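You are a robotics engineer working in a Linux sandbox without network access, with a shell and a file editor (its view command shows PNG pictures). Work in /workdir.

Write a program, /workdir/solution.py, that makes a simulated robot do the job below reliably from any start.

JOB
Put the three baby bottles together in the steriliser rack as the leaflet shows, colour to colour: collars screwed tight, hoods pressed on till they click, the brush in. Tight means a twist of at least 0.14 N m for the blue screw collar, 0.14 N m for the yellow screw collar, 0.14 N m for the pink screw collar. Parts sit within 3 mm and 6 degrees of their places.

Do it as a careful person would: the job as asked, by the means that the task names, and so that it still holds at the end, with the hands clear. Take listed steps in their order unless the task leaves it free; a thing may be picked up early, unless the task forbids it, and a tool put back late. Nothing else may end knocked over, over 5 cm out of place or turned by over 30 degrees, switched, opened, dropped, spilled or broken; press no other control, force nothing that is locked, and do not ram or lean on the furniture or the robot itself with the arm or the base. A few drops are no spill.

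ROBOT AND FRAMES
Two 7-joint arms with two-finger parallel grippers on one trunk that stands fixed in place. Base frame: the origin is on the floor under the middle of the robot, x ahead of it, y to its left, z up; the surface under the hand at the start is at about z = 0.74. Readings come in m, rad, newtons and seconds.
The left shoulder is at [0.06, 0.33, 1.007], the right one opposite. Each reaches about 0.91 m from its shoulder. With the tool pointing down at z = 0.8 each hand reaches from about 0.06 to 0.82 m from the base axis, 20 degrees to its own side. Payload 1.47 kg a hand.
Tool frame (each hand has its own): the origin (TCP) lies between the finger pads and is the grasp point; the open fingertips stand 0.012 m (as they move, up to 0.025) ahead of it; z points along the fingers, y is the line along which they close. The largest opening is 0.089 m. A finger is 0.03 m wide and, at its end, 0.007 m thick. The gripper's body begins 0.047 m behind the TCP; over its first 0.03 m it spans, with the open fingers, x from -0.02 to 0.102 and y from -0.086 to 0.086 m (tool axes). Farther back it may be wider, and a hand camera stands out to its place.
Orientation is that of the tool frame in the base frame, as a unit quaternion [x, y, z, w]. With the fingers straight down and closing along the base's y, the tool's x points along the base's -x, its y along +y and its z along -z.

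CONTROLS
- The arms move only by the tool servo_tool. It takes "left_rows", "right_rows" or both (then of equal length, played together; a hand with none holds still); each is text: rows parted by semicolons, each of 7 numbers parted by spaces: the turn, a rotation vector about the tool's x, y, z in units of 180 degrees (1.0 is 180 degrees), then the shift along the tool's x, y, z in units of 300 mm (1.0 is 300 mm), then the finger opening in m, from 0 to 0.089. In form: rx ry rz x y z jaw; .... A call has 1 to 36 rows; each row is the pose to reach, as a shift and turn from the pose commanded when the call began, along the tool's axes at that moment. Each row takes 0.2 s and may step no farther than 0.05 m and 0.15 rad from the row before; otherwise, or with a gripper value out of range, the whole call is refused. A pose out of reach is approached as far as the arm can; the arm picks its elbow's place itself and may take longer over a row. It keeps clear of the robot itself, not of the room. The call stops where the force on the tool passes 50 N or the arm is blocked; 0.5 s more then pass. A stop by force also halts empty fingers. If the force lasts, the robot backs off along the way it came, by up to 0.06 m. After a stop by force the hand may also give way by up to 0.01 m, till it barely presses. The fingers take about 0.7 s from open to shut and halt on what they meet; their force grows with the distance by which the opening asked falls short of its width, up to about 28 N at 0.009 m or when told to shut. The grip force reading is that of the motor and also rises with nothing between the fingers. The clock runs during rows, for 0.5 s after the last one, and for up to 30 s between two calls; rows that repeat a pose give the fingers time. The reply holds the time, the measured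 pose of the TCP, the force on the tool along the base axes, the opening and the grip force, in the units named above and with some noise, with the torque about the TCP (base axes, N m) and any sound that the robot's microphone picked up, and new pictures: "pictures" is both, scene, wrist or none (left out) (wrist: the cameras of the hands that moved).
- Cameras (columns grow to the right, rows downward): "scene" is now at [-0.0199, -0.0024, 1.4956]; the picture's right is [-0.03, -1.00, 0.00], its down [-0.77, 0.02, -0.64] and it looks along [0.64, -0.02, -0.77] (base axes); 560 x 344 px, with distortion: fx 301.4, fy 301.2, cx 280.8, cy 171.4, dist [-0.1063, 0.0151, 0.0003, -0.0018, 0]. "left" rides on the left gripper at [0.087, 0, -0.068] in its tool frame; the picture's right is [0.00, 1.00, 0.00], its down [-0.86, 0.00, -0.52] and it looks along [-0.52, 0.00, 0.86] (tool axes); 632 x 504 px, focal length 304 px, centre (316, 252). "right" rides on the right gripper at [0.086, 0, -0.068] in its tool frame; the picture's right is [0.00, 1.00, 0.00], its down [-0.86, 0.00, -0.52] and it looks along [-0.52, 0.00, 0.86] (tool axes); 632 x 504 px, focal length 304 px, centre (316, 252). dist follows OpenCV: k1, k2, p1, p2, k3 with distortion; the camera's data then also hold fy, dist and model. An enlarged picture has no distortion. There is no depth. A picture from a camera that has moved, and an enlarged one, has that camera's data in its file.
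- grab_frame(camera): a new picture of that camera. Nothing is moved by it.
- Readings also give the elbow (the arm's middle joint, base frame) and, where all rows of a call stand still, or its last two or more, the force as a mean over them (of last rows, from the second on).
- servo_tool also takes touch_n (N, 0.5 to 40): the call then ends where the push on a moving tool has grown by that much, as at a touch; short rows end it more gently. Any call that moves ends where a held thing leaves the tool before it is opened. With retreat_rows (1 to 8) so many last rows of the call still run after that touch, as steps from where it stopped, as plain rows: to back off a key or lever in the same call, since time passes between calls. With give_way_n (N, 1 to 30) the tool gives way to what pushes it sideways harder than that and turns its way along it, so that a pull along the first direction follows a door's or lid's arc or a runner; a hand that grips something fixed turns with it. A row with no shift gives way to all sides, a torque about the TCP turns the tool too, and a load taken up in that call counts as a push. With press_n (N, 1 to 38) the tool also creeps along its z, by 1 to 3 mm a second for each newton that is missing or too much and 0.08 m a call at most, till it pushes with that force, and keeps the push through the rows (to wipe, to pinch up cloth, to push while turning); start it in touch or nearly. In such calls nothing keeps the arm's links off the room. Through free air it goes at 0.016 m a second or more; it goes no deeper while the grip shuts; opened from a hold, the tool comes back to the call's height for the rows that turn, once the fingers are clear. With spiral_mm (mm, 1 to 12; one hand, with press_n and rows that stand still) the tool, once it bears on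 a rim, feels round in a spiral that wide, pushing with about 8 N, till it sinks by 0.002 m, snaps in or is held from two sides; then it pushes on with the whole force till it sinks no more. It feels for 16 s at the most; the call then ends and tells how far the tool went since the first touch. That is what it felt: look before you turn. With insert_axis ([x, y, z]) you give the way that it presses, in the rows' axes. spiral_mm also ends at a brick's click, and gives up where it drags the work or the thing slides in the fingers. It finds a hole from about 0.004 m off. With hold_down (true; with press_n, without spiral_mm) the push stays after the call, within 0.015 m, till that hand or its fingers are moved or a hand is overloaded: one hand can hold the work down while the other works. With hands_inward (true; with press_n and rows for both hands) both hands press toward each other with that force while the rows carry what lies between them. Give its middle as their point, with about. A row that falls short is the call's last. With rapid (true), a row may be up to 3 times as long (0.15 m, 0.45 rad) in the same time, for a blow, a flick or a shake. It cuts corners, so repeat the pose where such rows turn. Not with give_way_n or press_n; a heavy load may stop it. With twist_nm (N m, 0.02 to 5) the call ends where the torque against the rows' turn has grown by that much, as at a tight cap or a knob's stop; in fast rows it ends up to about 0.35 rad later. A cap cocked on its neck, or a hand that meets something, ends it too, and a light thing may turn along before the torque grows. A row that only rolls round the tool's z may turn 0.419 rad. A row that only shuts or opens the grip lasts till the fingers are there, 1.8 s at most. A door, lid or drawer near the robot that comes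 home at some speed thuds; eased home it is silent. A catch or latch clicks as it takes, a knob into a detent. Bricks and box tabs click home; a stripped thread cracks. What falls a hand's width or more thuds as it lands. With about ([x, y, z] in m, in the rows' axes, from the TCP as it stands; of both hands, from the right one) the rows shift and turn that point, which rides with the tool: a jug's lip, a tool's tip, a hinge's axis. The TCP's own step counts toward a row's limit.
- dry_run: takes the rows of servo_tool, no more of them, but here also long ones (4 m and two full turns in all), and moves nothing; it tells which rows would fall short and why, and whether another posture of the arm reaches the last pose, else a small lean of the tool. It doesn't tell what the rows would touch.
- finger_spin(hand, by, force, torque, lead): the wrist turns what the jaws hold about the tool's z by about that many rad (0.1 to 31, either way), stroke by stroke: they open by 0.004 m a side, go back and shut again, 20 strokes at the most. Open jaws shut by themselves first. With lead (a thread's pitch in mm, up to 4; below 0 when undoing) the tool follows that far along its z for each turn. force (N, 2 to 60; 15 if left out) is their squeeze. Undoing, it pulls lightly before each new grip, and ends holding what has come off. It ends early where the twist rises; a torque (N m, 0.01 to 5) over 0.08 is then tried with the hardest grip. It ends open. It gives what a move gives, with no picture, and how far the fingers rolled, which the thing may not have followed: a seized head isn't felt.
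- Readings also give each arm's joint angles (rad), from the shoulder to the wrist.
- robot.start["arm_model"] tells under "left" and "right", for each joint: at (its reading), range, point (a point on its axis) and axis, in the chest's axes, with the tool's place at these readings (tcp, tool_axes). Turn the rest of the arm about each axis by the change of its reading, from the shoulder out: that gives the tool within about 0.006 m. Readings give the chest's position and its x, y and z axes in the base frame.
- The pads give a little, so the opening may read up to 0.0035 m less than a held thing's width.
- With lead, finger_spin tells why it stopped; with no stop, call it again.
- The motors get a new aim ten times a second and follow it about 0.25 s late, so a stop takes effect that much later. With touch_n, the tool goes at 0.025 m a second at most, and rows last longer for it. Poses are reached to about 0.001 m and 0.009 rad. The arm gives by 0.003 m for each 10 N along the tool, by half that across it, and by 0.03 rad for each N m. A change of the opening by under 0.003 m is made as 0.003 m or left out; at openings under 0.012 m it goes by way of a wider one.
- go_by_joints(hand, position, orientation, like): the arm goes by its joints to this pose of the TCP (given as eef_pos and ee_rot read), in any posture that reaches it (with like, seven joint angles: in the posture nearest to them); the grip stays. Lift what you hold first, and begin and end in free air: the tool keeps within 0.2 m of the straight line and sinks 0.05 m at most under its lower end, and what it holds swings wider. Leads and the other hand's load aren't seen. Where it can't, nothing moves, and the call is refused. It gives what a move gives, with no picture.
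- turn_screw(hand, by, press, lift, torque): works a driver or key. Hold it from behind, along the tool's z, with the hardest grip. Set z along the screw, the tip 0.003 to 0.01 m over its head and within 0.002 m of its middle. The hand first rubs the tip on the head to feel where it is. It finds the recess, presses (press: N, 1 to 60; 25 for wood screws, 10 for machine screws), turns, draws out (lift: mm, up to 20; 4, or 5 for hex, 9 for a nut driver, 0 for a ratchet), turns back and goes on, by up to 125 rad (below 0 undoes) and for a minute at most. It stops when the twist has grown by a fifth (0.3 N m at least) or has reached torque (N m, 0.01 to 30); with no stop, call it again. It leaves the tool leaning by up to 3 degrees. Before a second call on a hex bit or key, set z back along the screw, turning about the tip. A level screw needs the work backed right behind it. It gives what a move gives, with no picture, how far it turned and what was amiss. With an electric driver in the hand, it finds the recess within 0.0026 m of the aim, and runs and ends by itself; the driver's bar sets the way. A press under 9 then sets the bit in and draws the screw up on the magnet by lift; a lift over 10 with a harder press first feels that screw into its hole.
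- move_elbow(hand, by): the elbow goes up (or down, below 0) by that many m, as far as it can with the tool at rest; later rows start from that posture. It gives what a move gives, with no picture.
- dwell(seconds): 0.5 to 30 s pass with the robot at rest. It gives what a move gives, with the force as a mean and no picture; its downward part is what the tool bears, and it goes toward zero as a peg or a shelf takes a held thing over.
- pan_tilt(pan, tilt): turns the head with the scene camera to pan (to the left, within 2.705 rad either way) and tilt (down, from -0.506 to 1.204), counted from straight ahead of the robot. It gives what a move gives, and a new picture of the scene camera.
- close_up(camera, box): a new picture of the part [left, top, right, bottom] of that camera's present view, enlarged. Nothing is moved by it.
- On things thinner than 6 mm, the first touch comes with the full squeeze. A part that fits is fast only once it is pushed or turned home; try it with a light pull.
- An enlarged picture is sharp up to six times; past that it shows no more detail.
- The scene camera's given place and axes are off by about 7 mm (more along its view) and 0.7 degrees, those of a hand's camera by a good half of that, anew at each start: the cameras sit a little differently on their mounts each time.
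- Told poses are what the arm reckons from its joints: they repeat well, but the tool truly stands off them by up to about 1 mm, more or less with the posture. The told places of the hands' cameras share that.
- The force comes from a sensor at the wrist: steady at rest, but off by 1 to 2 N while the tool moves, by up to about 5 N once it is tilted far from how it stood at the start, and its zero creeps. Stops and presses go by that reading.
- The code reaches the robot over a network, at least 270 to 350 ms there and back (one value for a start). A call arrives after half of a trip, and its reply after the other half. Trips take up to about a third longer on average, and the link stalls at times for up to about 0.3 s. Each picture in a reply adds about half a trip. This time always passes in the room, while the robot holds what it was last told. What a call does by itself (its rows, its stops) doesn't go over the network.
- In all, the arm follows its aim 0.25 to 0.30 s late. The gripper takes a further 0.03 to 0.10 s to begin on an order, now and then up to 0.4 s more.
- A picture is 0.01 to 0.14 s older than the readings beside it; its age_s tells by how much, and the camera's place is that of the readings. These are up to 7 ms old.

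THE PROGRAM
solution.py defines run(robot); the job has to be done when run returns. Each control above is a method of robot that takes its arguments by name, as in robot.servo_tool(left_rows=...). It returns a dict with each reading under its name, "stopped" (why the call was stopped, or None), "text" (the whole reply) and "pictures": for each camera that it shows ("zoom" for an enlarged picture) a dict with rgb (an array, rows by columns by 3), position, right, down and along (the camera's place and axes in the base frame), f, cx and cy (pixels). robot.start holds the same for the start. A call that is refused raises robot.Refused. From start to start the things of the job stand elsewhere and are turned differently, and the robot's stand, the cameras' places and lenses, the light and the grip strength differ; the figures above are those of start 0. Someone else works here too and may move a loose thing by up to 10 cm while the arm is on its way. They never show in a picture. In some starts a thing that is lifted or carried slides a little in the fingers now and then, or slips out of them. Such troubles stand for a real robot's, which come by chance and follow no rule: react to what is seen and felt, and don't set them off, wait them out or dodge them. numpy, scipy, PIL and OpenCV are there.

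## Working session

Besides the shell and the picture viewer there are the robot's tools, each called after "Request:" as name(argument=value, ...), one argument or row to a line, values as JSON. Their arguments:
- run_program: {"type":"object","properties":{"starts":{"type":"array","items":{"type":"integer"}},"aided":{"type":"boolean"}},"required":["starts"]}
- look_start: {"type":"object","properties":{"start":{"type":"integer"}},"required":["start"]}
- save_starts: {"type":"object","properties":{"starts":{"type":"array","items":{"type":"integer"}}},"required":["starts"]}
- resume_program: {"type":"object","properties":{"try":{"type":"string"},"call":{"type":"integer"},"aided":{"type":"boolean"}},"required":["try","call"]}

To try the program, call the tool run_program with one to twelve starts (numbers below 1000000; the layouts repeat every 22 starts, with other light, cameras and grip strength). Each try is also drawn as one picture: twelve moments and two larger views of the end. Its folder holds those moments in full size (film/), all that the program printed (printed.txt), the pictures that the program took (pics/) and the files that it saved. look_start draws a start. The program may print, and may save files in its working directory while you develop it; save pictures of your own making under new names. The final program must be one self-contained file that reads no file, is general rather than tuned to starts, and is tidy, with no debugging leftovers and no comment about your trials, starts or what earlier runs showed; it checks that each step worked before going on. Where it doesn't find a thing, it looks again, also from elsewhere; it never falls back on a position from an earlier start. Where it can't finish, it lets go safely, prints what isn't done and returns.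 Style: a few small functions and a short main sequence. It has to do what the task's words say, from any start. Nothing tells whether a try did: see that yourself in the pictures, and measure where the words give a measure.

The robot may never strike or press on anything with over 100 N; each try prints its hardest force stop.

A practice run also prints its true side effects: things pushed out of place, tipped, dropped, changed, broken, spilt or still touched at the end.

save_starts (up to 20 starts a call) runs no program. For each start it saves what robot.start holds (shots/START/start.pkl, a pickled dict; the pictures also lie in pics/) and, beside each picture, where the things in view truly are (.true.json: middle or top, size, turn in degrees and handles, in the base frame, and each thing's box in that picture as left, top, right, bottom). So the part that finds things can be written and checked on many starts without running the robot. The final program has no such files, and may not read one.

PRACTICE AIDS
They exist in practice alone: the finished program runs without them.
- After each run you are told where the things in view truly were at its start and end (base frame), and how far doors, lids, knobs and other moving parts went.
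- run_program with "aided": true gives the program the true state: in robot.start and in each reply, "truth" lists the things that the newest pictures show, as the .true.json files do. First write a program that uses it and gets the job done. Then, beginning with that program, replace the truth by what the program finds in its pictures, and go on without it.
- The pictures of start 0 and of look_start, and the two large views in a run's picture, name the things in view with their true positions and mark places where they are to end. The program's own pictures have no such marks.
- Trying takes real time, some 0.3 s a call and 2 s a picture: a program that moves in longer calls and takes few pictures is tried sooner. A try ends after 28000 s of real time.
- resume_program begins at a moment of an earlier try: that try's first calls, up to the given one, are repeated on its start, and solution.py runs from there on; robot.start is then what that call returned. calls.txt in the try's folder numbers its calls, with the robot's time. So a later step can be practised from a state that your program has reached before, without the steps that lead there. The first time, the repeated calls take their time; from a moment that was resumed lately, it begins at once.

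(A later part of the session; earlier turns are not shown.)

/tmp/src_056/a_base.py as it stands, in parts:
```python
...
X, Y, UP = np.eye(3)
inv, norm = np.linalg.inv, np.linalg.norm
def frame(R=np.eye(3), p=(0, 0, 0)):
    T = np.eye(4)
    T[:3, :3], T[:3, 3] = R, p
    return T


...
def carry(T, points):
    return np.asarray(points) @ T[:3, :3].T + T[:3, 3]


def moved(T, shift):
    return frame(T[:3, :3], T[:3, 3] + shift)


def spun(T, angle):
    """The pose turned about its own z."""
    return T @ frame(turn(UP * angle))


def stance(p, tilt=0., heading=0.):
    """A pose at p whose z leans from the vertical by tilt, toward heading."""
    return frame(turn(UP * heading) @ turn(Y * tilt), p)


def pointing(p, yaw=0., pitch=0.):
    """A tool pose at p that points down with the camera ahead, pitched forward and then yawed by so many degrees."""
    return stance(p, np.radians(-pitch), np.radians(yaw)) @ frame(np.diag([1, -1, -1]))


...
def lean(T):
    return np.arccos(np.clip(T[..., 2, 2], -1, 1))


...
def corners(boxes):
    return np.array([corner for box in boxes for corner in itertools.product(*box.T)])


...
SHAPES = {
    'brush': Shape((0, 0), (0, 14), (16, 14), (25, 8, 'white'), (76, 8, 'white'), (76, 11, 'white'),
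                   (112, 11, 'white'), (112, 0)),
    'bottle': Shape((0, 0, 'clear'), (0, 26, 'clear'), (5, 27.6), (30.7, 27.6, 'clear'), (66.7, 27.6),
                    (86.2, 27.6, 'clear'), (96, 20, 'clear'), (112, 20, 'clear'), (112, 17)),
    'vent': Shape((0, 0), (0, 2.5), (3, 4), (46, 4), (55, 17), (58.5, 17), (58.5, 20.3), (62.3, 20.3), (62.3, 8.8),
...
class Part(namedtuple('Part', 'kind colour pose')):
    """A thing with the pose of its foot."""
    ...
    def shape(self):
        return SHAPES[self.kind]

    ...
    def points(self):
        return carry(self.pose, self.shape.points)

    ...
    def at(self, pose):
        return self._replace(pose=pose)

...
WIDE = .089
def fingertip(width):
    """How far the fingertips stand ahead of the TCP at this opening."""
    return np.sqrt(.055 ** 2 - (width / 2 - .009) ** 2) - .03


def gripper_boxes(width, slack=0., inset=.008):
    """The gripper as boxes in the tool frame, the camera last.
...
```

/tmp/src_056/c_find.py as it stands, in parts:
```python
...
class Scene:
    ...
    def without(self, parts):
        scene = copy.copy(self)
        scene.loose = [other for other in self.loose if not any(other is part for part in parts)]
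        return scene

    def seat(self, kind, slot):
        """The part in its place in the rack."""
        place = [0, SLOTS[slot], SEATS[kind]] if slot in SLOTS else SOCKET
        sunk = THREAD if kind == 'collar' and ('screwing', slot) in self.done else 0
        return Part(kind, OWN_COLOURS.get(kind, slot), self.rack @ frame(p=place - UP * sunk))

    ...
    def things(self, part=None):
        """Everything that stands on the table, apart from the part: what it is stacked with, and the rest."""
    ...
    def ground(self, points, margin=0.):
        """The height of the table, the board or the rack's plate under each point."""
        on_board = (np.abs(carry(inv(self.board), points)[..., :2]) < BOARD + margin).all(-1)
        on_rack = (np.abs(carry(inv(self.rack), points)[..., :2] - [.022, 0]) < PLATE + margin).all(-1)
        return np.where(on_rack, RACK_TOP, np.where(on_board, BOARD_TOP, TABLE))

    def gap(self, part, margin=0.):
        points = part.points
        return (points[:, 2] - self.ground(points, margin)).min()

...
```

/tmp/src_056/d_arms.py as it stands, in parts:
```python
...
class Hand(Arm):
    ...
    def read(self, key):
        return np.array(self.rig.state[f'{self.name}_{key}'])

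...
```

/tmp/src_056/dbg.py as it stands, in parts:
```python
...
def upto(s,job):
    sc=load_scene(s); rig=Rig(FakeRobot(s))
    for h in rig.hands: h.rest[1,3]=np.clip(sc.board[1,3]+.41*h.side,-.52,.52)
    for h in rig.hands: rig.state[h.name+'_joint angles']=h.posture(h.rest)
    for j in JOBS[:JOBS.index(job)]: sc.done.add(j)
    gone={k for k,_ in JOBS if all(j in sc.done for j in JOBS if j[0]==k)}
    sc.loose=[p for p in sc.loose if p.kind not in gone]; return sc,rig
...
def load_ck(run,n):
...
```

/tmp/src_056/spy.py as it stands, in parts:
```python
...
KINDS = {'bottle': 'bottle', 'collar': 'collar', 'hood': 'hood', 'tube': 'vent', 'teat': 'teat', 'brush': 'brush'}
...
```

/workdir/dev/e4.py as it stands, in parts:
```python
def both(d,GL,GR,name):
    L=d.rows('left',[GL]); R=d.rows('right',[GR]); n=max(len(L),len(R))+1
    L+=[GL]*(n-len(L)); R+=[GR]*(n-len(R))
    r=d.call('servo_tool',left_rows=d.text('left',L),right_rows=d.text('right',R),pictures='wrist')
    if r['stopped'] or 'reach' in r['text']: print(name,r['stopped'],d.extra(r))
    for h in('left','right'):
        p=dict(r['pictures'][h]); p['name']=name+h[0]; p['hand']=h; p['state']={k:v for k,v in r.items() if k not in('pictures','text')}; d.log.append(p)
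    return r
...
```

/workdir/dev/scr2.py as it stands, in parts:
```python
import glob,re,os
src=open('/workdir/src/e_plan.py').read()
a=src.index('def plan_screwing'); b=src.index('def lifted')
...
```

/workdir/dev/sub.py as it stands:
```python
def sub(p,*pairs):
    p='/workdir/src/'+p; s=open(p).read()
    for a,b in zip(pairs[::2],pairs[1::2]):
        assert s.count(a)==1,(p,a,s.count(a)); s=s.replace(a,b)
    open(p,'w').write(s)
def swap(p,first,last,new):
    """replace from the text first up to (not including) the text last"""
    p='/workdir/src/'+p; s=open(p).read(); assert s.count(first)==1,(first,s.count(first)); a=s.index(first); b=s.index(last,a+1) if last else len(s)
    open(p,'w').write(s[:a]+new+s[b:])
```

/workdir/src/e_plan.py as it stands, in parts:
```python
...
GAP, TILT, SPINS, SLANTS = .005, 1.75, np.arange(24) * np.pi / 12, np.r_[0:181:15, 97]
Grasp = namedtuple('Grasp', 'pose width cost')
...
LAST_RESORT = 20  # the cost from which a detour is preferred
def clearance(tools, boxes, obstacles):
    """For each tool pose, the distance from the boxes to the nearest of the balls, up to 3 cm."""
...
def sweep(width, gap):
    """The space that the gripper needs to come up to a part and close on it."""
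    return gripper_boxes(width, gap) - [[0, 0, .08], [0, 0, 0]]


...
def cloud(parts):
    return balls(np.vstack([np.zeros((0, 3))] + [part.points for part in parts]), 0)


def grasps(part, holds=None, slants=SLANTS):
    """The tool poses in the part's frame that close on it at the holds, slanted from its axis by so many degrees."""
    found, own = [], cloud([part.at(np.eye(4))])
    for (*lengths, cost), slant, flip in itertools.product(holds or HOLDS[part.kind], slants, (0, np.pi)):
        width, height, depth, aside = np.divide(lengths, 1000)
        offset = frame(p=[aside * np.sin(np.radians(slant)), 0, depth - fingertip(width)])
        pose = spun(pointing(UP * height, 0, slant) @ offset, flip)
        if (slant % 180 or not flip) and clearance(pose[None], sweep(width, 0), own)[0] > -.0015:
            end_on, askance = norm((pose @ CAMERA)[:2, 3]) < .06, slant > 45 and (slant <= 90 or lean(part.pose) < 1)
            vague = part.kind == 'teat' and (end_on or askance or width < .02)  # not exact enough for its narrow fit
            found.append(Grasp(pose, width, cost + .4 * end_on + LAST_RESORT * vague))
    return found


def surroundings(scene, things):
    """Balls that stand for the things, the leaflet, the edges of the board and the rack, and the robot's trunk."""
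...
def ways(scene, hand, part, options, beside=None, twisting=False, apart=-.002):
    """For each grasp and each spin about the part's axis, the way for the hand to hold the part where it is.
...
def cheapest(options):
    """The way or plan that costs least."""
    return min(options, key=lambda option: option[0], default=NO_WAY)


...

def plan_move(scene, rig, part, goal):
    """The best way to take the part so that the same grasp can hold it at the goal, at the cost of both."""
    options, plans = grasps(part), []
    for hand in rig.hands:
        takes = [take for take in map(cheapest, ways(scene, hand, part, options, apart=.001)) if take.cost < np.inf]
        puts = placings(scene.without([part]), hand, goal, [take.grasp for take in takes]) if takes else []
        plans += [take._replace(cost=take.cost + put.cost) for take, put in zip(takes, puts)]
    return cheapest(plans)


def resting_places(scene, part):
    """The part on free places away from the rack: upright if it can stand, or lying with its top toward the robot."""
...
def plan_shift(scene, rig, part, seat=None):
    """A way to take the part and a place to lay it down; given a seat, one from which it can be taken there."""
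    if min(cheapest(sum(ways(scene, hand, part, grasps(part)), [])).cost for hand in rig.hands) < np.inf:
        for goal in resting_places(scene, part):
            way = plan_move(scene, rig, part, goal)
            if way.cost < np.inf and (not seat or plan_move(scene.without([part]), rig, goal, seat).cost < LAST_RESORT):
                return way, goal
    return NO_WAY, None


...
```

```bash
cd /workdir; cat > dev/cover.py <<'E'
import collections
rng=np.random.default_rng(SEED)
def sample_pose(sc,kind,colour):
    while True:
        tilt=rng.choice(TILTS[kind]); c=sc.rack[:3,3]+[rng.uniform(-.14,.16),rng.uniform(-.2,.2),0]
        p=Part(kind,colour,stance(c,np.radians(tilt),rng.uniform(0,6.3))@frame(p=-UP*SHAPES[kind].height/2)); p=p.at(moved(p.pose,-UP*sc.gap(p)))
        T=sc.things()[1]; obs=KDTree(cloud(T)[:,:3])
        inside=any(norm((t.middle-p.middle)[:2])<t.shape.radius+.005 for t in T)
        g=sc.ground(p.points)
        if obs.query(p.points)[0].min()>.004 and not inside and (g.min()==g.max() or (p.points[:,2]-g)[g==g.min()].min()<.001): return p
TILTS=dict(vent=[74,74,140],teat=[0,111,111],collar=[0,180,90],hood=[0,180,90],brush=[88],bottle=[90])
def decide(sc,rig,part,seat):
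    c=plan_move(sc,rig,part,seat).cost
    if c<LAST_RESORT: return 'direct'
    near=sorted(sc.without([part]).loose,key=lambda p:norm(p.middle-np.array([part.middle,seat.middle]),axis=1).min())[:4]
    if plan_move(sc.without(near),rig,part,seat).cost<LAST_RESORT: return 'room'
    if plan_shift(sc,rig,part,seat)[1]: return 'shift'
    if c<np.inf: return 'vague'
    if plan_shift(sc,rig,part)[1]: return 'NONE(movable)'
    if plan_shift(sc.without(near),rig,part,seat)[1]: return 'NONE(room+shift)'
    return 'NONE'
for kind in KINDS:
    C=collections.Counter(); t=time.time(); bad=[]
    for i in range(N):
        s=rng.choice(SURVEYS); job=(kind,'blue' if kind!='brush' else 'socket'); sc,rig=upto(s,job); seat=sc.seat(*job)
        sc.loose=[p for p in sc.loose if p.kind!=kind]; part=sample_pose(sc,kind,seat.colour); sc.loose.append(part)
        r=decide(sc,rig,part,seat); C[r]+=1
        if r[0]=='N': bad.append((int(s),part.pose)); print('   ',kind,r,s,np.round((part.middle-sc.rack[:3,3])*1000),f'tilt {np.degrees(lean(part.pose)):.0f} head {np.degrees(np.arctan2(*part.pose[1::-1,2])):.0f}')
    pickle.dump(bad,open(f'/workdir/dev/bad_{kind}.pkl','wb')); print(kind,dict(C),f'{time.time()-t:.0f}s',flush=True)
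E
(echo "SEED=1;N=40;KINDS=['teat','collar','brush']"; cat dev/cover.py) | OMP_NUM_THREADS=1 timeout 570 src/py > /tmp/c0.txt 2>&1 &
(echo "SEED=2;N=40;KINDS=['vent','hood','bottle']"; cat dev/cover.py) | OMP_NUM_THREADS=1 timeout 570 src/py > /tmp/c1.txt 2>&1; wait; cat /tmp/c0.txt /tmp/c1.txt
```

```text
    teat NONE 10 [  58. -102.   13.] tilt 111 head -83
    teat NONE 18 [ -39. -147.    5.] tilt 111 head 140
    teat NONE 5 [  47. -153.    5.] tilt 111 head 41
    teat NONE 10 [61. 77. 13.] tilt 111 head 59
teat {'shift': 8, 'direct': 28, 'NONE': 4} 105s
    vent NONE 3 [-112.   92.   13.] tilt 140 head 39
    vent NONE 12 [113.   7.  25.] tilt 140 head 136
    vent NONE 3 [125. -25.  25.] tilt 140 head -135
vent {'direct': 28, 'shift': 8, 'NONE': 3, 'room': 1} 479s
```

```bash
cd /workdir; python3 - <<'E'
exec(open('/workdir/dev/sub.py').read())
sub('e_plan.py','''    return found


def surroundings''','''    return found + ([] if holds else lengthwise(part))


def lengthwise(part):
    """Rough grasps on both ends of a part that lies, good enough to move it out of a tight place."""
    pose = spun(pointing(UP * part.shape.height / 2, 0, np.degrees(lean(part.pose))), np.pi / 2)
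    points = carry(inv(pose), part.shape.points)
    width, middle, depth = np.ptp(points[:, 1]), (points[:, 1].min() + points[:, 1].max()) / 2, points[:, 2].max()
    if abs(part.pose[2, 2]) > .5 or width > WIDE - 2 * GAP:
        return []
    return [Grasp(spun(pose @ frame(p=[0, middle, depth - gap - fingertip(width)]), flip), width, LAST_RESORT + 99 * gap)
            for gap in (.004, .007) for flip in (0, np.pi)]


def surroundings''')
E
src/py <<'E'
sc,rig=load_ck('058_start111',187)
part=[p for p in sc.loose if p.kind=='teat'][0]
seat=sc.seat('teat','pink')
for h in rig.hands: why(sc,h,part,lengthwise(part))
t=time.time(); print(plan_move(sc,rig,part,seat).cost,time.time()-t)
t=time.time(); w,g=plan_shift(sc,rig,part,seat); print(w.cost,w.grasp and w.grasp.width,g and g.middle,time.time()-t)
for s,pose in pickle.load(open('/workdir/dev/bad_teat.pkl','rb')):
    sc,rig=upto(s,('teat','blue')); seat=sc.seat('teat','blue'); sc.loose=[p for p in sc.loose if p.kind!='teat']; part=Part('teat','orange',pose); sc.loose.append(part)
    print(s); why(sc,rig.hands[0],part,lengthwise(part)); t=time.time(); w,g=plan_shift(sc,rig,part,seat); print(w.cost,time.time()-t)
E
```

```text
l 47 h13  109 top _11_____________________
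l 47 h13  109 bot _xx_____________________
r 47 h13  109 top _rh_____________________
r 47 h13  109 bot _xx_____________________
inf 0.49550676345825195
45.182756901969924 0.04687998678843916 [ 0.378  -0.186   0.7527] 2.9959733486175537
10
l 47 h13  111 top x_______________________
l 47 h13  111 bot x_______________________
l 47 h12  111 top xx_____________________x
l 47 h12  111 bot xx_____________________x
inf 0.5183186531066895
18
l 47 h13  111 top x_______________________
l 47 h13  111 bot x_______________________
l 47 h12  111 top xx_____________________x
l 47 h12  111 bot xx_____________________2
43.3352183321671 3.0425944328308105
5
l 47 h12  111 top _x______________________
l 47 h12  111 bot _x______________________
inf 0.2942540645599365
10
l 47 h13  111 top x_______________________
l 47 h13  111 bot x_______________________
l 47 h12  111 top xx_____________________x
l 47 h12  111 bot xx_____________________x
inf 0.529008150100708
```

```bash
cd /workdir; python3 - <<'E'
exec(open('/workdir/dev/sub.py').read())
sub('e_plan.py','''    return [Grasp(spun(pose @ frame(p=[0, middle, depth - gap - fingertip(width)]), flip), width, LAST_RESORT + 99 * gap)
            for gap in (.004, .007) for flip in (0, np.pi)]
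''','''    return [Grasp(spun(pose @ frame(p=[aside, middle, depth - .006 - fingertip(width)]), flip), width, LAST_RESORT)
            for aside in (0, -.011, .011) for flip in (0, np.pi)]
''')
E
src/py <<'E'
sc,rig=load_ck('058_start111',187)
part=[p for p in sc.loose if p.kind=='teat'][0]
seat=sc.seat('teat','pink')
for h in rig.hands: why(sc,h,part,lengthwise(part))
t=time.time(); print(plan_move(sc,rig,part,seat).cost,time.time()-t)
t=time.time(); w,g=plan_shift(sc,rig,part,seat); print(w.cost,w.grasp and w.grasp.width,g and g.middle,time.time()-t)
for s,pose in pickle.load(open('/workdir/dev/bad_teat.pkl','rb')):
    sc,rig=upto(s,('teat','blue')); seat=sc.seat('teat','blue'); sc.loose=[p for p in sc.loose if p.kind!='teat']; part=Part('teat','orange',pose); sc.loose.append(part)
    print(s); why(sc,rig.hands[0],part,lengthwise(part)); t=time.time(); w,g=plan_shift(sc,rig,part,seat); print(w.cost,time.time()-t)
E
```

```text
l 47 h13  109 top _x______________________
l 47 h13  109 bot _x______________________
l 47 h13  109 top _x3A____________________
l 47 h13  109 bot _xxAx___________________
l 47 h13  109 top xx___________________xxx
l 47 h13  109 bot xx____________________xx
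r 47 h13  109 top _x______________________
r 47 h13  109 bot _x______________________
r 47 h13  109 top _xhr____________________
r 47 h13  109 bot _xx2x___________________
r 47 h13  109 top xx___________________xxx
r 47 h13  109 bot xx____________________xx
inf 0.6613883972167969
43.15799484659007 0.04687998678843916 [ 0.378  -0.186   0.7527] 3.715574264526367
10
l 47 h12  111 top xx_____________________x
l 47 h12  111 bot xx_____________________x
l 47 h12  111 top xxxx____________________
l 47 h12  111 bot xxxx____________________
l 47 h12  111 top x____________________xxx
l 47 h12  111 bot x____________________xxx
inf 0.6051783561706543
18
l 47 h12  111 top xx_____________________x
l 47 h12  111 bot xx_____________________1
l 47 h12  111 top xxx_____________________
l 47 h12  111 bot xxxx____________________
l 47 h12  111 top _____________________rxx
l 47 h12  111 bot _____________________x23
42.076141878611296 3.634833574295044
5
l 47 h12  111 top _x______________________
l 47 h12  111 bot _x______________________
l 47 h12  111 top _xxx____________________
l 47 h12  111 bot _xxx____________________
inf 0.3517894744873047
10
l 47 h12  111 top xx_____________________x
l 47 h12  111 bot xx_____________________x
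l 47 h12  111 top xxxx____________________
l 47 h12  111 bot xxxx____________________
l 47 h12  111 top x____________________xxx
l 47 h12  111 bot x____________________xxx
inf 0.6322660446166992
```

```bash
cd /workdir; cp /tmp/src_056/e_plan.py /tmp/e_old.py; python3 - <<'E'
exec(open('/workdir/dev/sub.py').read())
swap('e_plan.py','    return found + ([] if holds','def surroundings','''    return found


def pinches(part):
    """Rough grasps from any side on a part that lies, good enough to move it out of a tight place."""
    part, found = part.at(stance(0 * UP, lean(part.pose))), []
    ground = part.points[:, 2].min()
    low = part.points[part.points[:, 2] < ground + .04]
    for yaw, pitch in itertools.product(range(0, 360, 30), range(-45, 46, 15)):
        tool = pointing((low.min(0) + low.max(0)) / 2, yaw, pitch)
        across = carry(inv(tool), low)[:, 1]
        if (width := np.ptp(across)) < WIDE - 2 * GAP:
            tool = tool @ frame(p=[pitch / 3500, across.min() + width / 2, -fingertip(width)])
            tool = moved(tool, UP * (ground + .004 - carry(tool, corners(gripper_boxes(width)))[:, 2].min()))
            if clearance(tool[None], sweep(width, GAP), cloud([part]))[0] > 0:
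                found.append(Grasp(inv(part.pose) @ tool, width, np.sin(np.radians(2 * yaw)) ** 2))
    return found


''')
sub('e_plan.py','''def plan_move(scene, rig, part, goal):
    """The best way to take the part so that the same grasp can hold it at the goal, at the cost of both."""
    options, plans = grasps(part), []
''','''def plan_move(scene, rig, part, goal, options=None):
    """The best way to take the part so that the same grasp can hold it at the goal, at the cost of both."""
    options, plans = options or grasps(part), []
''','''    if min(cheapest(sum(ways(scene, hand, part, grasps(part)), [])).cost for hand in rig.hands) < np.inf:
        for goal in resting_places(scene, part):
            way = plan_move(scene, rig, part, goal)
''','''    for options in grasps(part), pinches(part):
        options = [row[0].grasp for hand in rig.hands for row in ways(scene, hand, part, options)
                   if cheapest(row).cost < np.inf]
        for goal in resting_places(scene, part) if options else []:
            way = plan_move(scene, rig, part, goal, options)
''')
E
src/py <<'E'
sc,rig=load_ck('058_start111',187)
part=[p for p in sc.loose if p.kind=='teat'][0]
seat=sc.seat('teat','pink')
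def rep(sc,rig,part,seat):
    t=time.time(); w,g=plan_shift(sc,rig,part,seat); print(w.cost,w.grasp and (round(w.grasp.width,3),round(180-np.degrees(lean(w.tool))),round(np.degrees(np.arccos(abs(w.grasp.pose[2,1]))))),g and (g.middle,np.degrees(lean(g.pose))),len(pinches(part)),time.time()-t)
    return w
w=rep(sc,rig,part,seat); print(carry(w.tool,corners(gripper_boxes(w.grasp.width)[:1]))-part.middle)
for kind in 'teat','vent':
  for s,pose in pickle.load(open(f'/workdir/dev/bad_{kind}.pkl','rb')):
    sc,rig=upto(s,(kind,'blue')); seat=sc.seat(kind,'blue'); sc.loose=[p for p in sc.loose if p.kind!=kind]; part=Part(kind,seat.colour,pose); sc.loose.append(part)
    rep(sc,rig,part,seat)
E
```

```text
2.001755842767376 (np.float64(0.047), 31, 19) (array([ 0.378 , -0.186 ,  0.7527]), np.float64(111.00000000000001)) 27 3.8729119300842285
[[-0.016   0.0201  0.0508]
 [-0.0013  0.0358  0.0147]
 [-0.0211  0.025   0.0508]
 [-0.0063  0.0406  0.0148]
 [-0.0354  0.0006  0.0344]
 [-0.0206  0.0162 -0.0017]
 [-0.0404  0.0054  0.0344]
 [-0.0256  0.0211 -0.0016]]
inf None None 24 1.338984489440918
2.517217722103581 (np.float64(0.047), 31, 21) (array([ 0.378 , -0.086 ,  0.7527]), np.float64(111.00000000000001)) 24 3.4910995960235596
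3.1764900797685485 (np.float64(0.047), 17, 21) (array([0.378 , 0.194 , 0.7527]), np.float64(111.00000000000001)) 24 2.147587299346924
1.7078387164041908 (np.float64(0.047), 17, 21) (array([0.638 , 0.294 , 0.7647]), np.float64(111.00000000000001)) 24 2.330566644668579
inf None None 3 6.038439989089966
inf None None 3 5.0414276123046875Traceback (most recent call last):
  File "/tmp/run_15195.py", line 1649, in <module>
    rep(sc,rig,part,seat)
    ~~~^^^^^^^^^^^^^^^^^^
  File "/tmp/run_15195.py", line 1643, in rep
    t=time.time(); w,g=plan_shift(sc,rig,part,seat); print(w.cost,w.grasp and (round(w.grasp.width,3),round(180-np.degrees(lean(w.tool))),round(np.degrees(np.arccos(abs(w.grasp.pose[2,1]))))),g and (g.middle,np.degrees(lean(g.pose))),len(pinches(part)),time.time()-t)
                       ~~~~~~~~~~^^^^^^^^^^^^^^^^^^
  File "/tmp/run_15195.py", line 1087, in plan_shift
    options = [row[0].grasp for hand in rig.hands for row in ways(scene, hand, part, options)
                                                             ~~~~^^^^^^^^^^^^^^^^^^^^^^^^^^^^
  File "/tmp/run_15195.py", line 1035, in ways
    tools = np.array([spun(pose, spin) for spin in SPINS]) @ np.array([grasp.pose for grasp in options])[:, None]
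            ~~~~~~~~~~~~~~~~~~~~~~~~~~~~~~~~~~~~~~~~~~~~~~~^~~~~~~~~~~~~~~~~~~~~~~~~~~~~~~~~~~~~~~~~~~~~~~~~~~~~~
ValueError: matmul: Input operand 1 has a mismatch in its core dimension 0, with gufunc signature (n?,k),(k,m?)->(n?,m?) (size 0 is different from 4)
```

```bash
cd /workdir; python3 - <<'E'
exec(open('/workdir/dev/sub.py').read())
sub('e_plan.py',"cloud([part]))[0] > 0:","cloud([part]))[0] > -.0015:","    for options in grasps(part), pinches(part):","    for options in filter(None, (grasps(part), pinches(part))):")
E
src/py <<'E'
sc,rig=load_ck('058_start111',187)
part=[p for p in sc.loose if p.kind=='teat'][0]
seat=sc.seat('teat','pink')
q=part.at(stance(0*UP,lean(part.pose)))
for g in pinches(part)[:7]+pinches(part)[21:28]:
    T=q.pose@g.pose; c=carry(T,corners(gripper_boxes(g.width)[:1])); print(round(g.width,3),np.round(T[:3,2],2),np.round(T[:3,1],2),np.round((c[c[:,2].argmin()]-q.middle)*1000))
def rep(sc,rig,part,seat):
    t=time.time(); w,g=plan_shift(sc,rig,part,seat); print(w.cost,w.grasp and (round(w.grasp.width,3),round(180-np.degrees(lean(w.tool))),round(np.degrees(np.arccos(abs(w.grasp.pose[2,1]))))),g and (g.middle,np.degrees(lean(g.pose))),len(pinches(part)),time.time()-t)
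    return w
w=rep(sc,rig,part,seat)
for kind in 'teat','vent':
  for s,pose in pickle.load(open(f'/workdir/dev/bad_{kind}.pkl','rb')):
    sc,rig=upto(s,(kind,'blue')); seat=sc.seat(kind,'blue'); sc.loose=[p for p in sc.loose if p.kind!=kind]; part=Part(kind,seat.colour,pose); sc.loose.append(part)
    rep(sc,rig,part,seat)
E
```

```text
0.04 [-0.71  0.   -0.71] [ 0. -1.  0.] [ -0. -20.  -3.]
0.04 [-0.5   0.   -0.87] [ 0. -1.  0.] [  4. -20.  -9.]
0.04 [-0.26  0.   -0.97] [ 0. -1.  0.] [  9. -20.  -9.]
0.04 [-0.  0. -1.] [ 0. -1.  0.] [-19. -20.  -9.]
0.04 [ 0.26  0.   -0.97] [ 0. -1.  0.] [-14. -20.  -9.]
0.04 [ 0.5   0.   -0.87] [ 0. -1.  0.] [ -9. -20.  -9.]
0.04 [ 0.71  0.   -0.71] [ 0. -1.  0.] [ -5. -20.  -9.]
0.047 [-0.   -0.71 -0.71] [ 1. -0.  0.] [21.  2. -3.]
0.047 [-0.   -0.5  -0.87] [ 1. -0.  0.] [21.  6. -9.]
0.047 [-0.   -0.26 -0.97] [ 1. -0.  0.] [21. 11. -9.]
0.047 [-0.  0. -1.] [ 1. -0.  0.] [ 21. -16.  -9.]
0.047 [ 0.    0.26 -0.97] [ 1. -0.  0.] [ 21. -11.  -9.]
0.047 [ 0.    0.5  -0.87] [ 1. -0.  0.] [21. -6. -9.]
0.047 [ 0.    0.71 -0.71] [ 1. -0.  0.] [21. -2. -9.]
2.001755842767376 (np.float64(0.047), 31, 19) (array([ 0.378 , -0.186 ,  0.7527]), np.float64(111.00000000000001)) 84 7.90894341468811
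inf None None 84 3.6303629875183105
1.6762323141005189 (np.float64(0.047), 16, 21) (array([ 0.378 , -0.086 ,  0.7527]), np.float64(111.00000000000001)) 84 5.75278902053833
3.1764900797685485 (np.float64(0.047), 17, 21) (array([0.378 , 0.194 , 0.7527]), np.float64(111.00000000000001)) 84 3.8887722492218018
1.7078387164041908 (np.float64(0.047), 17, 21) (array([0.638 , 0.294 , 0.7647]), np.float64(111.00000000000001)) 84 4.686116456985474
inf None None 34 8.999365329742432
inf None None 34 7.1807777881622314
inf None None 34 11.970823526382446
```

```bash
cd /workdir; src/py <<'E'
for s,pose in pickle.load(open(f'/workdir/dev/bad_vent.pkl','rb')):
    kind='vent'
    sc,rig=upto(s,(kind,'blue')); seat=sc.seat(kind,'blue'); sc.loose=[p for p in sc.loose if p.kind!=kind]; part=Part(kind,seat.colour,pose); sc.loose.append(part)
    for O in grasps(part),pinches(part):
        print([[ (round(w.cost,1),round(180-np.degrees(lean(w.tool)))) for w in map(cheapest,ways(sc,h,part,O)) if w.cost<np.inf][:6] for h in rig.hands])
E
src/build dev "MOST=10" "STOP='collar'"
```

```text
[[(np.float64(2.9), 13), (np.float64(3.1), 13), (np.float64(3.1), 13), (np.float64(3.3), 13), (np.float64(3.1), 13), (np.float64(3.3), 13)], [(np.float64(2.1), 13), (np.float64(2.3), 13), (np.float64(2.3), 13)]]
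[[(np.float64(1.9), 45)], [(np.float64(3.2), 45)]]
[[(np.float64(2.0), 11), (np.float64(2.3), 11), (np.float64(2.5), 23), (np.float64(2.4), 23), (np.float64(2.2), 11)], []]
[[(np.float64(3.2), 45)], []]
[[(np.float64(2.2), 10), (np.float64(2.4), 10), (np.float64(2.3), 10), (np.float64(2.5), 10), (np.float64(2.1), 10), (np.float64(2.3), 10)], []]
[[], [(np.float64(3.2), 45)]]
1651 lines
```

Request:
resume_program(
  try="058_start111",
  call=187,
  aided=true,
)

```text
start 111: the program ran to its end; ended at 709 s after 53 calls; force stops 0; side effects: none; picture: runs/059_start111/film.png
truly, at the start (base frame, m): blue baby bottle middle [0.681, -0.312, 0.808], turned 89.0 degrees; vent tube middle [0.553, 0.405, 0.766], turned -168.0 degrees; rubber teat middle [0.793, 0.352, 0.768], turned 4.0 degrees; yellow baby bottle middle [0.677, 0.178, 0.808], turned -173.0 degrees; vent tube middle [0.672, 0.414, 0.766], turned -51.0 degrees; rubber teat middle [0.414, 0.332, 0.752], turned -103.0 degrees; pink baby bottle middle [0.69, -0.046, 0.808], turned 170.0 degrees; vent tube middle [0.452, 0.02, 0.777], turned -169.0 degrees; rubber teat middle [0.626, 0.263, 0.773], turned -25.0 degrees; teat brush middle [0.823, -0.209, 0.796], turned 30.0 degrees; blue screw collar middle [0.501, -0.137, 0.766], turned 119.0 degrees; blue bottle hood middle [0.683, 0.042, 0.773], turned -148.0 degrees; yellow screw collar middle [0.464, -0.347, 0.762], turned -77.0 degrees; yellow bottle hood middle [0.614, -0.298, 0.773], turned -88.0 degrees; pink screw collar middle [0.616, -0.222, 0.766], turned 178.0 degrees; pink bottle hood middle [0.763, 0.434, 0.773], turned 176.0 degrees
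truly, at the end (base frame, m): vent tube middle [0.544, 0.148, 0.851], turned 127.0 degrees; rubber teat middle [0.544, -0.042, 0.897], turned -49.0 degrees; yellow baby bottle middle [0.544, 0.053, 0.816], turned 166.0 degrees; vent tube middle [0.544, -0.042, 0.851], turned -31.0 degrees; rubber teat middle [0.544, 0.148, 0.897], turned -1.0 degrees; pink baby bottle middle [0.544, -0.042, 0.816], turned 166.0 degrees; vent tube middle [0.544, 0.053, 0.851], turned 161.0 degrees; rubber teat middle [0.544, 0.053, 0.897], turned -52.0 degrees; teat brush middle [0.605, 0.006, 0.816], turned 55.0 degrees; blue screw collar middle [0.501, -0.138, 0.766], turned 120.0 degrees; blue bottle hood middle [0.683, 0.042, 0.773], turned -148.0 degrees; yellow screw collar middle [0.464, -0.347, 0.762], turned -77.0 degrees; yellow bottle hood middle [0.614, -0.298, 0.773], turned -88.0 degrees; pink screw collar middle [0.616, -0.222, 0.766], turned 178.0 degrees; pink bottle hood middle [0.763, 0.434, 0.773], turned 176.0 degrees; steriliser rack middle [0.566, 0.053, 0.77], turned -90.0 degrees
resumed /workdir/runs/058_start111/ck_0187.pkl
Looking again: the fingers missed the teat.
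Looking again: the teat had to be moved first.
real 170 s, sim 708.2 s
```

```bash
cd /workdir; ls; wc -l src/[a-f]_*.py; awk 'length>120' src/[a-f]_*.py; ls runs | tail -20
```

```text
dev
fits
leaf.png
m0.png
m1.png
pics
runs
shots
sm
solution.py
src
start0
t2
t3
tr
v.png
v2.png
  227 src/a_base.py
  228 src/b_see.py
  245 src/c_find.py
  205 src/d_arms.py
  236 src/e_plan.py
  411 src/f_steps.py
 1552 total
056_start89
056_start90
056_start94
056_start97
056_start98
056_start99
057_start89
058_start108
058_start109
058_start110
058_start111
058_start112
058_start113
058_start114
058_start115
058_start116
058_start117
058_start118
058_start119
059_start111
```

```bash
cd /workdir; cat src/f_steps.py
```

```text
# ---------------------------------------------------------------- moving and looking

TOUCH = 6  # the force that ends a guarded move
# Where the left and the right hand look from in a survey: x, y, z, yaw and pitch.
STATIONS = [((.55, .24, 1.03, -90, 0), (.55, -.14, 1.03, 90, 0)), ((.62, .45, 1., 0, 30), (.58, -.06, 1., 0, 30)),
            ((.6, .18, 1., 0, 30), (.63, -.34, 1., 0, 30)), ((.56, .08, 1.07, 0, 5), (.55, -.36, 1.03, 0, 10)),
            ((.46, .36, 1., 0, 10), (.46, -.24, 1., 0, 10)), ((.47, .24, 1.02, -15, 37), (.47, -.12, 1.02, 15, 37))]
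SHIFTS = np.array([[0, 0, 0], [-.04, .04, .03], [.02, -.05, .05], [-.08, 0, .08]])


def survey(scene, rig, attempt, views=()):
    """Looks the table over with both hands, from other places at each attempt."""
    views, shift = list(views), SHIFTS[attempt % len(SHIFTS)]
    for hand in rig.hands:
        hand.jaw = WIDE
    for station in STATIONS:
        goals = [pointing(place[:3] + shift, *place[3:]) for place in station]
        rig.play({hand: hand.beeline(goal) for hand, goal in zip(rig.hands, goals)}, look=True)
        views += [hand.view() for hand in rig.hands]
    if not scene.update(views):
        raise Trouble('the rack is not to be seen')
    for hand in rig.hands:
        hand.rest[1, 3] = np.clip(scene.board[1, 3] + .41 * hand.side, -.52, .52)


def travel(scene, hand, goal, posture, look=False):
    """Takes the hand over all that stands between to the goal, in a posture like the given one.

    Where the arm will not go by its joints, as with some loads, the tool is led along the same path.
    """
    if not close(hand.aim, goal, .08, .2):
        poses, postures = plan_swings(scene, hand, goal, posture)
        if not close(hand.aim, poses[0], .001, .01):
            hand.move(poses[0])
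        by_joints = True
        for start, end, pose in zip(postures, postures[1:], poses[1:]):
            if not (by_joints := by_joints and hand.swing(pose, end)):
                hand.move(*hand.route(start, end, pose))
    if look or not close(hand.aim, goal, .002, .02):
        hand.move(goal, look=look)
    if not close(hand.pose, goal, .01, .08):
        raise Trouble(f'the {hand.name} hand falls short')


def park(scene, hand):
    if not close(hand.aim, hand.rest, .02, .2):
        travel(scene, hand, hand.rest, hand.posture(hand.rest))


def creep(hand, *goals, look=False):
    """Moves slowly where nothing should be touched."""
    if hand.move(*goals, look=look, touch_n=TOUCH):
        raise Trouble(f'something is in the way of the {hand.name} hand')


def view_of(scene, hand):
    """The hand's newest picture, with all that may hide something in it."""
    view = hand.view().among(scene.things()[1], hand.pose[:3, 3])
    view.screens.append((hand.other.pose, gripper_boxes(hand.other.width)))
    if hand.held:
        view.things.append(hand.held.at(view.tool @ hand.held.pose))
    return view


def sight(parts, views, doubt, unseen=0):
    """The motion that takes the parts to where the views show them; the last view must not speak against it.

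    unseen is the agreement that counts if next to nothing of them is in sight.
    """
    motion = track(parts, views, doubt)[1]
    found = [part.at(motion @ part.pose) for part in parts]
    if min(agreement(found, views, unseen), agreement(found, views[-1:], 1)) < LIKELY:
        raise Trouble(f'the {parts[0].name} is not where it was')
    return motion


def measure(hand, doubt=HELD):
    """Finds how the carried part sits in the fingers, which squash it if it is soft, and whether it has slipped."""
    view, squash = hand.view(), hand.width / hand.span
    if squash < .5:
        hand.held = None
        raise Trouble(f'the {hand.origin.name} has slipped out')
    shaped = view.tool @ np.diag([1, squash if hand.held.kind in SOFT else 1, 1, 1])
    guesses = [(LIKELY, hand.held.pose), (agreement([hand.held.at(shaped @ hand.held.pose)], [view]), hand.held.pose)]
    for each, tilt, penalty in (doubt, 0, 0), (SLIPPED, 0, .1), (SLIPPED, -.2, .16), (SLIPPED, .2, .16):
        pose = frame(turn(Y * tilt)) @ hand.held.pose
        score, motion = track([hand.held.at(shaped @ pose)], [view], each, view.tool)
        guesses.append((score - penalty, inv(view.tool) @ motion @ view.tool @ pose))
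    hand.held = hand.held.at(best(guesses)[0][1])


# ---------------------------------------------------------------- taking and putting

# How far over their seats these parts may stop when held by their wide ends; they drop in when let go.
SHORT = {'vent': .02, 'teat': .017}
NUDGES = .0015 * np.array([0 * X, X, -X, Y, -Y])


def reach(scene, way, part, doubt):
    """Brings the fingers to the part, steering by two looks at it, and returns the part as it was seen."""
    hand, grasp, views = way.hand, inv(part.pose) @ way.tool, []
    scene.tried.append(way.tool)
    hand.span, hand.jaw = way.grasp.width, way.grasp.width and way.grasp.width + 2 * GAP
    above, aside = hover(way.tool), way.tool[:3, 1] * .085
    aside *= np.sign(aside @ (hand.shoulder - above[:3, 3])) * part.end_on((above @ CAMERA)[:3, 3])
    travel(scene, hand, moved(above, aside), way.joints, look=True)
    views.append(view_of(scene, hand))
    part = part.at(sight([part], views, doubt) @ part.pose)
    if aside.any():
        hand.move(hover(part.pose @ grasp))
    hand.engaged = True
    creep(hand, backed(part.pose @ grasp, .045), look=True)
    views.append(view_of(scene, hand))
    part = scene.settled(part.at(sight([part], views, doubt) @ part.pose), views[-1].eye)
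    touched = hand.move(backed(part.pose @ grasp, .04), part.pose @ grasp, touch_n=TOUCH)
    if not close(hand.pose, part.pose @ grasp, .005, .1):
        raise Trouble(f'the fingers cannot get at the {part.name}')
    if touched:
        hand.move(backed(hand.aim, .002))
    return part


def grab(scene, way, part, doubt):
    """Closes the fingers on the part and returns it in the tool frame."""
    hand, part = way.hand, reach(scene, way, part, doubt)
    hand.grip(0)
    if not .6 * hand.span < hand.width < hand.span + .004:
        raise Trouble(f'the fingers missed the {part.name}')
    return part.at(inv(hand.pose) @ part.pose)


def draw_back(hand):
    """Takes the fingers back and up, or straight up if the arm is too short for that, ending with a picture."""
    hand.held, hand.engaged, goal = None, False, hover(hand.aim)
    hand.move(goal, stride=.02, look=True)
    if not close(hand.pose, goal, .03, .3):
        hand.move(moved(hand.aim, UP * .08), stride=.02, look=True)


def let_go(hand):
    hand.grip(min(max(hand.span, hand.width) + 2 * GAP, WIDE))
    draw_back(hand)


def take(scene, way, part):
    hand = way.hand
    park(scene, hand.other)
    hand.held, hand.origin = grab(scene, way, part, STANDING if part.flat else RESTING), part
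    scene.loose = [other for other in scene.loose if other is not part]
    hand.move(moved(hand.aim, UP * .05), stride=.02, look=True)
    measure(hand, HELD if part.flat else SLIPPED)


def holding(scene, hand, goal):
    """The best way to hold the carried part at the goal."""
    options = [Grasp(inv(spun(hand.held.pose, spin)), hand.span, 0) for spin in SPINS[:6] / 6]
    return feasible(cheapest(placings(scene, hand, goal, options)), goal)


def aligned(tool, held, goal):
    """The tool pose nearest to this one that brings the carried part onto the goal's axis and foot."""
    axes = (tool @ held.pose)[:3, :3]
    return frame(turn(np.cross(axes[:, 2], goal[:3, 2])) @ axes, goal[:3, 3]) @ inv(held.pose)


def line_up(scene, way, seat, slot, rise):
    """Steers the carried part to just over the stack by two looks, and returns the tool pose for the seat."""
    hand, tool, views = way.hand, way.tool, []
    travel(scene, hand, moved(backed(tool, .045), UP * (rise + .03)), way.joints, look=True)
    for last in (False, True):
        measure(hand)
        views.append(view_of(scene, hand))
        scene.move_rack(sight(scene.landmarks(), views, STACKED, unseen=1))
        if seat.kind == 'teat':  # it has the least play, so it goes by its own vent
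            scene.move_rack(fit(scene.stack(slot)[-1:], views, STACKED))
        if last and slot in SLOTS and agreement(scene.stack(slot)[-1:], views, 1) < GONE:
            raise Trouble(f'the {seat.name} has nothing to go onto')
        tool = aligned(tool, hand.held, scene.seat(seat.kind, slot).pose)
        creep(hand, moved(tool, UP * rise), look=not last)
    return tool


def sink(hand, tool, held, twist):
    """Lowers the held part till it bears, twisting to and fro over the last stretch; tells how far short it stops."""
    goal, heights = tool @ held.pose, np.arange(twist, -.0041, -.0015) if twist else [-.004]
    swings = itertools.cycle(np.array([0, 1, 2, 1, 0, -1, -2, -1]) * (.135 if twist else 0))
    path = [moved(spun(goal, swing), UP * height) @ inv(held.pose) for height, swing in zip(heights, swings)]
    hand.move(*path, touch_n=TOUCH)
    return (hand.pose - tool)[2, 3]


def put(scene, hand, kind, slot):
    """Sets the carried part into its seat and lets go."""
    seat = scene.seat(kind, slot)
    way = holding(scene, hand, seat)
    scene.tried.append(way.tool)
    rise = max(part.top for part in scene.stack(slot)) - seat.pose[2, 3] + .01
    short = SHORT.get(kind, .004) if hand.span > .02 else .004
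    for nudge in NUDGES:
        tool = line_up(scene, way, seat, slot, rise)
        if sink(hand, moved(tool, nudge), hand.held, TWISTS.get(kind, 0)) < short:
            scene.done.add((kind, slot))
            return let_go(hand)
        hand.move(moved(hand.aim, UP * (rise - (hand.aim - tool)[2, 3])), stride=.01)
    raise Trouble(f'the {seat.name} does not go in')


def set_down(scene, hand, goal):
    """Lowers the carried part onto the table at the goal, or else on a free place, and lets go."""
    for goal in itertools.chain([] if scene.slot_under(goal.middle) else [goal], resting_places(scene, goal)):
        with contextlib.suppress(Trouble):
            if hand.held:
                way = holding(scene, hand, goal)
                travel(scene, hand, moved(way.tool, UP * .05), way.joints)
            break
    if hand.held:
        hand.move(moved(hand.aim, -UP * (scene.gap(hand.held.at(hand.aim @ hand.held.pose)) + .004)), touch_n=TOUCH)
        scene.loose.append(hand.held.at(hand.pose @ hand.held.pose))
    let_go(hand)


def shift(scene, rig, part, seat=None):
    """Moves a loose part, if it can, to a free place from where it can go to the seat; the job then starts anew."""
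    way, goal = plan_shift(scene, rig, part, seat)
    if goal:
        take(scene, way, part)
        set_down(scene, way.hand, goal)
        raise Trouble(f'the {part.name} had to be moved first')


def make_room(scene, rig, plan, places, spare=None):
    """Moves aside a loose part near the places, not the spare one, that keeps plan(scene) from finding a good way."""
    near = sorted(scene.without([spare]).loose, key=lambda part: norm(part.middle - places, axis=1).min())[:4]
    for count, part in enumerate(near, 1):
        if plan(scene.without(near[:count]))[0] < LAST_RESORT:
            return shift(scene, rig, part)


def from_above(scene, rig, part, holds):
    """The best way to come straight down on a seated part, once the other hand is parked."""
    rows = [ways(scene, hand, part, grasps(part, holds, [0]), twisting=True)[0] for hand in rig.hands]
    way = feasible(cheapest(sum(rows, [])), part)
    park(scene, way.hand.other)
    return way


def settle(scene, rig, slot):
    """Twists a vent home by its stem, since one that has dropped in may stick askew; returns the hand that did so."""
    vent = scene.seat('vent', slot)
    way = from_above(scene, rig, vent, SETTLING)
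    held = grab(scene, way, vent, STACKED)
    sink(way.hand, way.hand.aim, held, .006)
    let_go(way.hand)
    return way.hand


def inspect(scene, hand, kind, slot):
    """Checks in the hand's newest picture that the job just done has left its part in place."""
    scene.check_stack(slot, [view_of(scene, hand)])
    if (kind, slot) not in scene.done:
        raise Trouble('the part does not sit in its place')


def feasible(way, part):
    if way.cost == np.inf:
        raise Trouble(f'there is no way to handle the {part.name}')
    return way


# ---------------------------------------------------------------- the steps of the leaflet

TIGHT, MOST_TURNS = .22, 3.5  # the twist aimed at in N m, and more turns than a collar ever needs


def assemble(scene, rig, kind, slot):
    """Brings a loose part to its seat. If no one grasp will do, a part in the way or the part itself is moved first."""
    seat, snaps = scene.seat(kind, slot), rig.snaps
    parts = [part for part in scene.loose if part.name == seat.name]
    parts = [part for part in parts if scene.slot_under(part.middle) == slot] or parts
    if not parts:
        raise Trouble(f'no {seat.name} is to be seen')
    way, part = min(((plan_move(scene, rig, part, seat), part) for part in parts), key=lambda plan: plan[0].cost)
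    if way.cost >= LAST_RESORT:
        make_room(scene, rig, lambda scene: plan_move(scene, rig, part, seat), [part.middle, seat.middle], part)
        shift(scene, rig, part, seat)
    hand = feasible(way, part).hand
    take(scene, way, part)
    put(scene, hand, kind, slot)
    if kind == 'vent' and hand.span > .02:
        hand = settle(scene, rig, slot)
    if kind == 'hood' and rig.snaps > snaps:
        scene.done.add(('pressing', slot))
    inspect(scene, hand, kind, slot)


def threaded(tool, angle):
    """The pose of a tool that points down, once it has turned with a collar by the angle."""
    return moved(spun(tool, angle), -UP * PITCH * angle / (2 * np.pi))


def stroke(hand, start, angle, careful=0):
    """Grips the collar at the start pose and turns it by the angle at most; tells whether it got tight, and lets go.

    A stop by twist turns the tool back a little, so the turn goes on in short plain steps once the collar resists.
    careful is the number of such steps to begin with.
    """
    if not close(hand.aim, start, .002, .02):
        hand.move(start)
    zero, twist = hand.read('moment')[2], 0
    hand.grip(0)
    if abs(hand.width - hand.span) > .004:
        raise Trouble('the fingers missed the collar')
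    while twist < TIGHT and (left := angle - rotvec(inv(start) @ hand.aim)[2]) > .03:
        if careful or twist > .06:
            hand.move(threaded(hand.aim, .07))
            twist, careful = hand.read('moment')[2] - zero, max(careful - 1, 0)
        else:
            careful = 5 * hand.move(threaded(hand.aim, left), swing=.13, twist_nm=.08)
    hand.grip(hand.span + 2 * GAP)
    return twist >= TIGHT


def screw(scene, rig, slot):
    """Tightens a collar stroke by stroke while the other hand steadies the bottle; a second grip confirms it."""
    bottle, collar = scene.seat('bottle', slot), scene.seat('collar', slot)
    cost, hold, way, angle = plan_screwing(scene, rig, slot)
    if cost == np.inf:
        make_room(scene, rig, lambda scene: plan_screwing(scene, rig, slot), [bottle.middle - X * .1])
    hand = feasible(way if cost < np.inf else NO_WAY, collar).hand
    park(scene, hand)
    grab(scene, hold, bottle, STACKED)
    reach(scene, way, collar, STACKED)
    first = hand.aim
    for turned in np.arange(0, MOST_TURNS * 2 * np.pi, angle):
        start = moved(first, -UP * min(THREAD, PITCH * turned / (2 * np.pi)))
        if stroke(hand, start, angle) and stroke(hand, spun(start, angle / 2 - .2), .45, careful=7):
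            break
    else:
        raise Trouble(f'the {collar.name} does not get tight')
    scene.done.add(('screwing', slot))
    draw_back(hand)
    inspect(scene, hand, 'screwing', slot)
    park(scene, hand)
    let_go(hold.hand)


def press(scene, rig, slot):
    """Pushes a hood down with the shut fingers till it is heard to snap on."""
    hood, snaps = scene.seat('hood', slot), rig.snaps
    way = from_above(scene, rig, hood, PRESSING)
    reach(scene, way, hood, STACKED)
    for force in (24, 32):
        if rig.snaps == snaps:
            way.hand.move(way.hand.aim, wait=14, press_n=force)
    draw_back(way.hand)
    if rig.snaps == snaps:
        raise Trouble(f'the {hood.name} does not click')
    scene.done.add(('pressing', slot))
    inspect(scene, way.hand, 'pressing', slot)


def withdraw(scene, rig):
    """Frees both hands, the empty and the upper one first, and parks them."""
    for hand in sorted(rig.hands, key=lambda hand: (bool(hand.held), -hand.aim[2, 3])):
        if hand.held:
            set_down(scene, hand, hand.origin)
        elif hand.engaged:
            let_go(hand)
        park(scene, hand)


def next_job(scene, failures):
    """The job to do now: of the leaflet's first unfinished step, the one that has failed least."""
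    left = [job for job in JOBS if job not in scene.done]
    return min((job for job in left if job[0] == left[0][0]), key=failures.count, default=None)


def perform(scene, rig, kind, slot):
    if kind == 'screwing':
        screw(scene, rig, slot)
    elif kind == 'pressing':
        press(scene, rig, slot)
    else:
        assemble(scene, rig, kind, slot)


def run(robot):
    """Does the jobs in turn. The table is surveyed at first, after each trouble, and at last to check the work."""
    rig, scene, failures = Rig(robot), Scene(), []
    views = [hand.view() for hand in rig.hands]
    for attempt in range(20):
        job = next_job(scene, failures)
        if failures.count(job) == 5:
            break
        try:
            if scene.rack is not None:
                withdraw(scene, rig)
            survey(scene, rig, attempt, [] if attempt else views)
            if not next_job(scene, failures):
                break
            while job := next_job(scene, failures):
                perform(scene, rig, *job)
                scene.tried.clear()
        except (Trouble, robot.Refused) as trouble:
            print(f'Looking again: {trouble}.')
            failures.append(job)
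    if scene.rack is not None:
        with contextlib.suppress(Trouble, robot.Refused):
            withdraw(scene, rig)
    left = [f'{kind} ({slot})' for kind, slot in JOBS if (kind, slot) not in scene.done]
    print('Not done: ' + ', '.join(left) if left else 'All done.')
```

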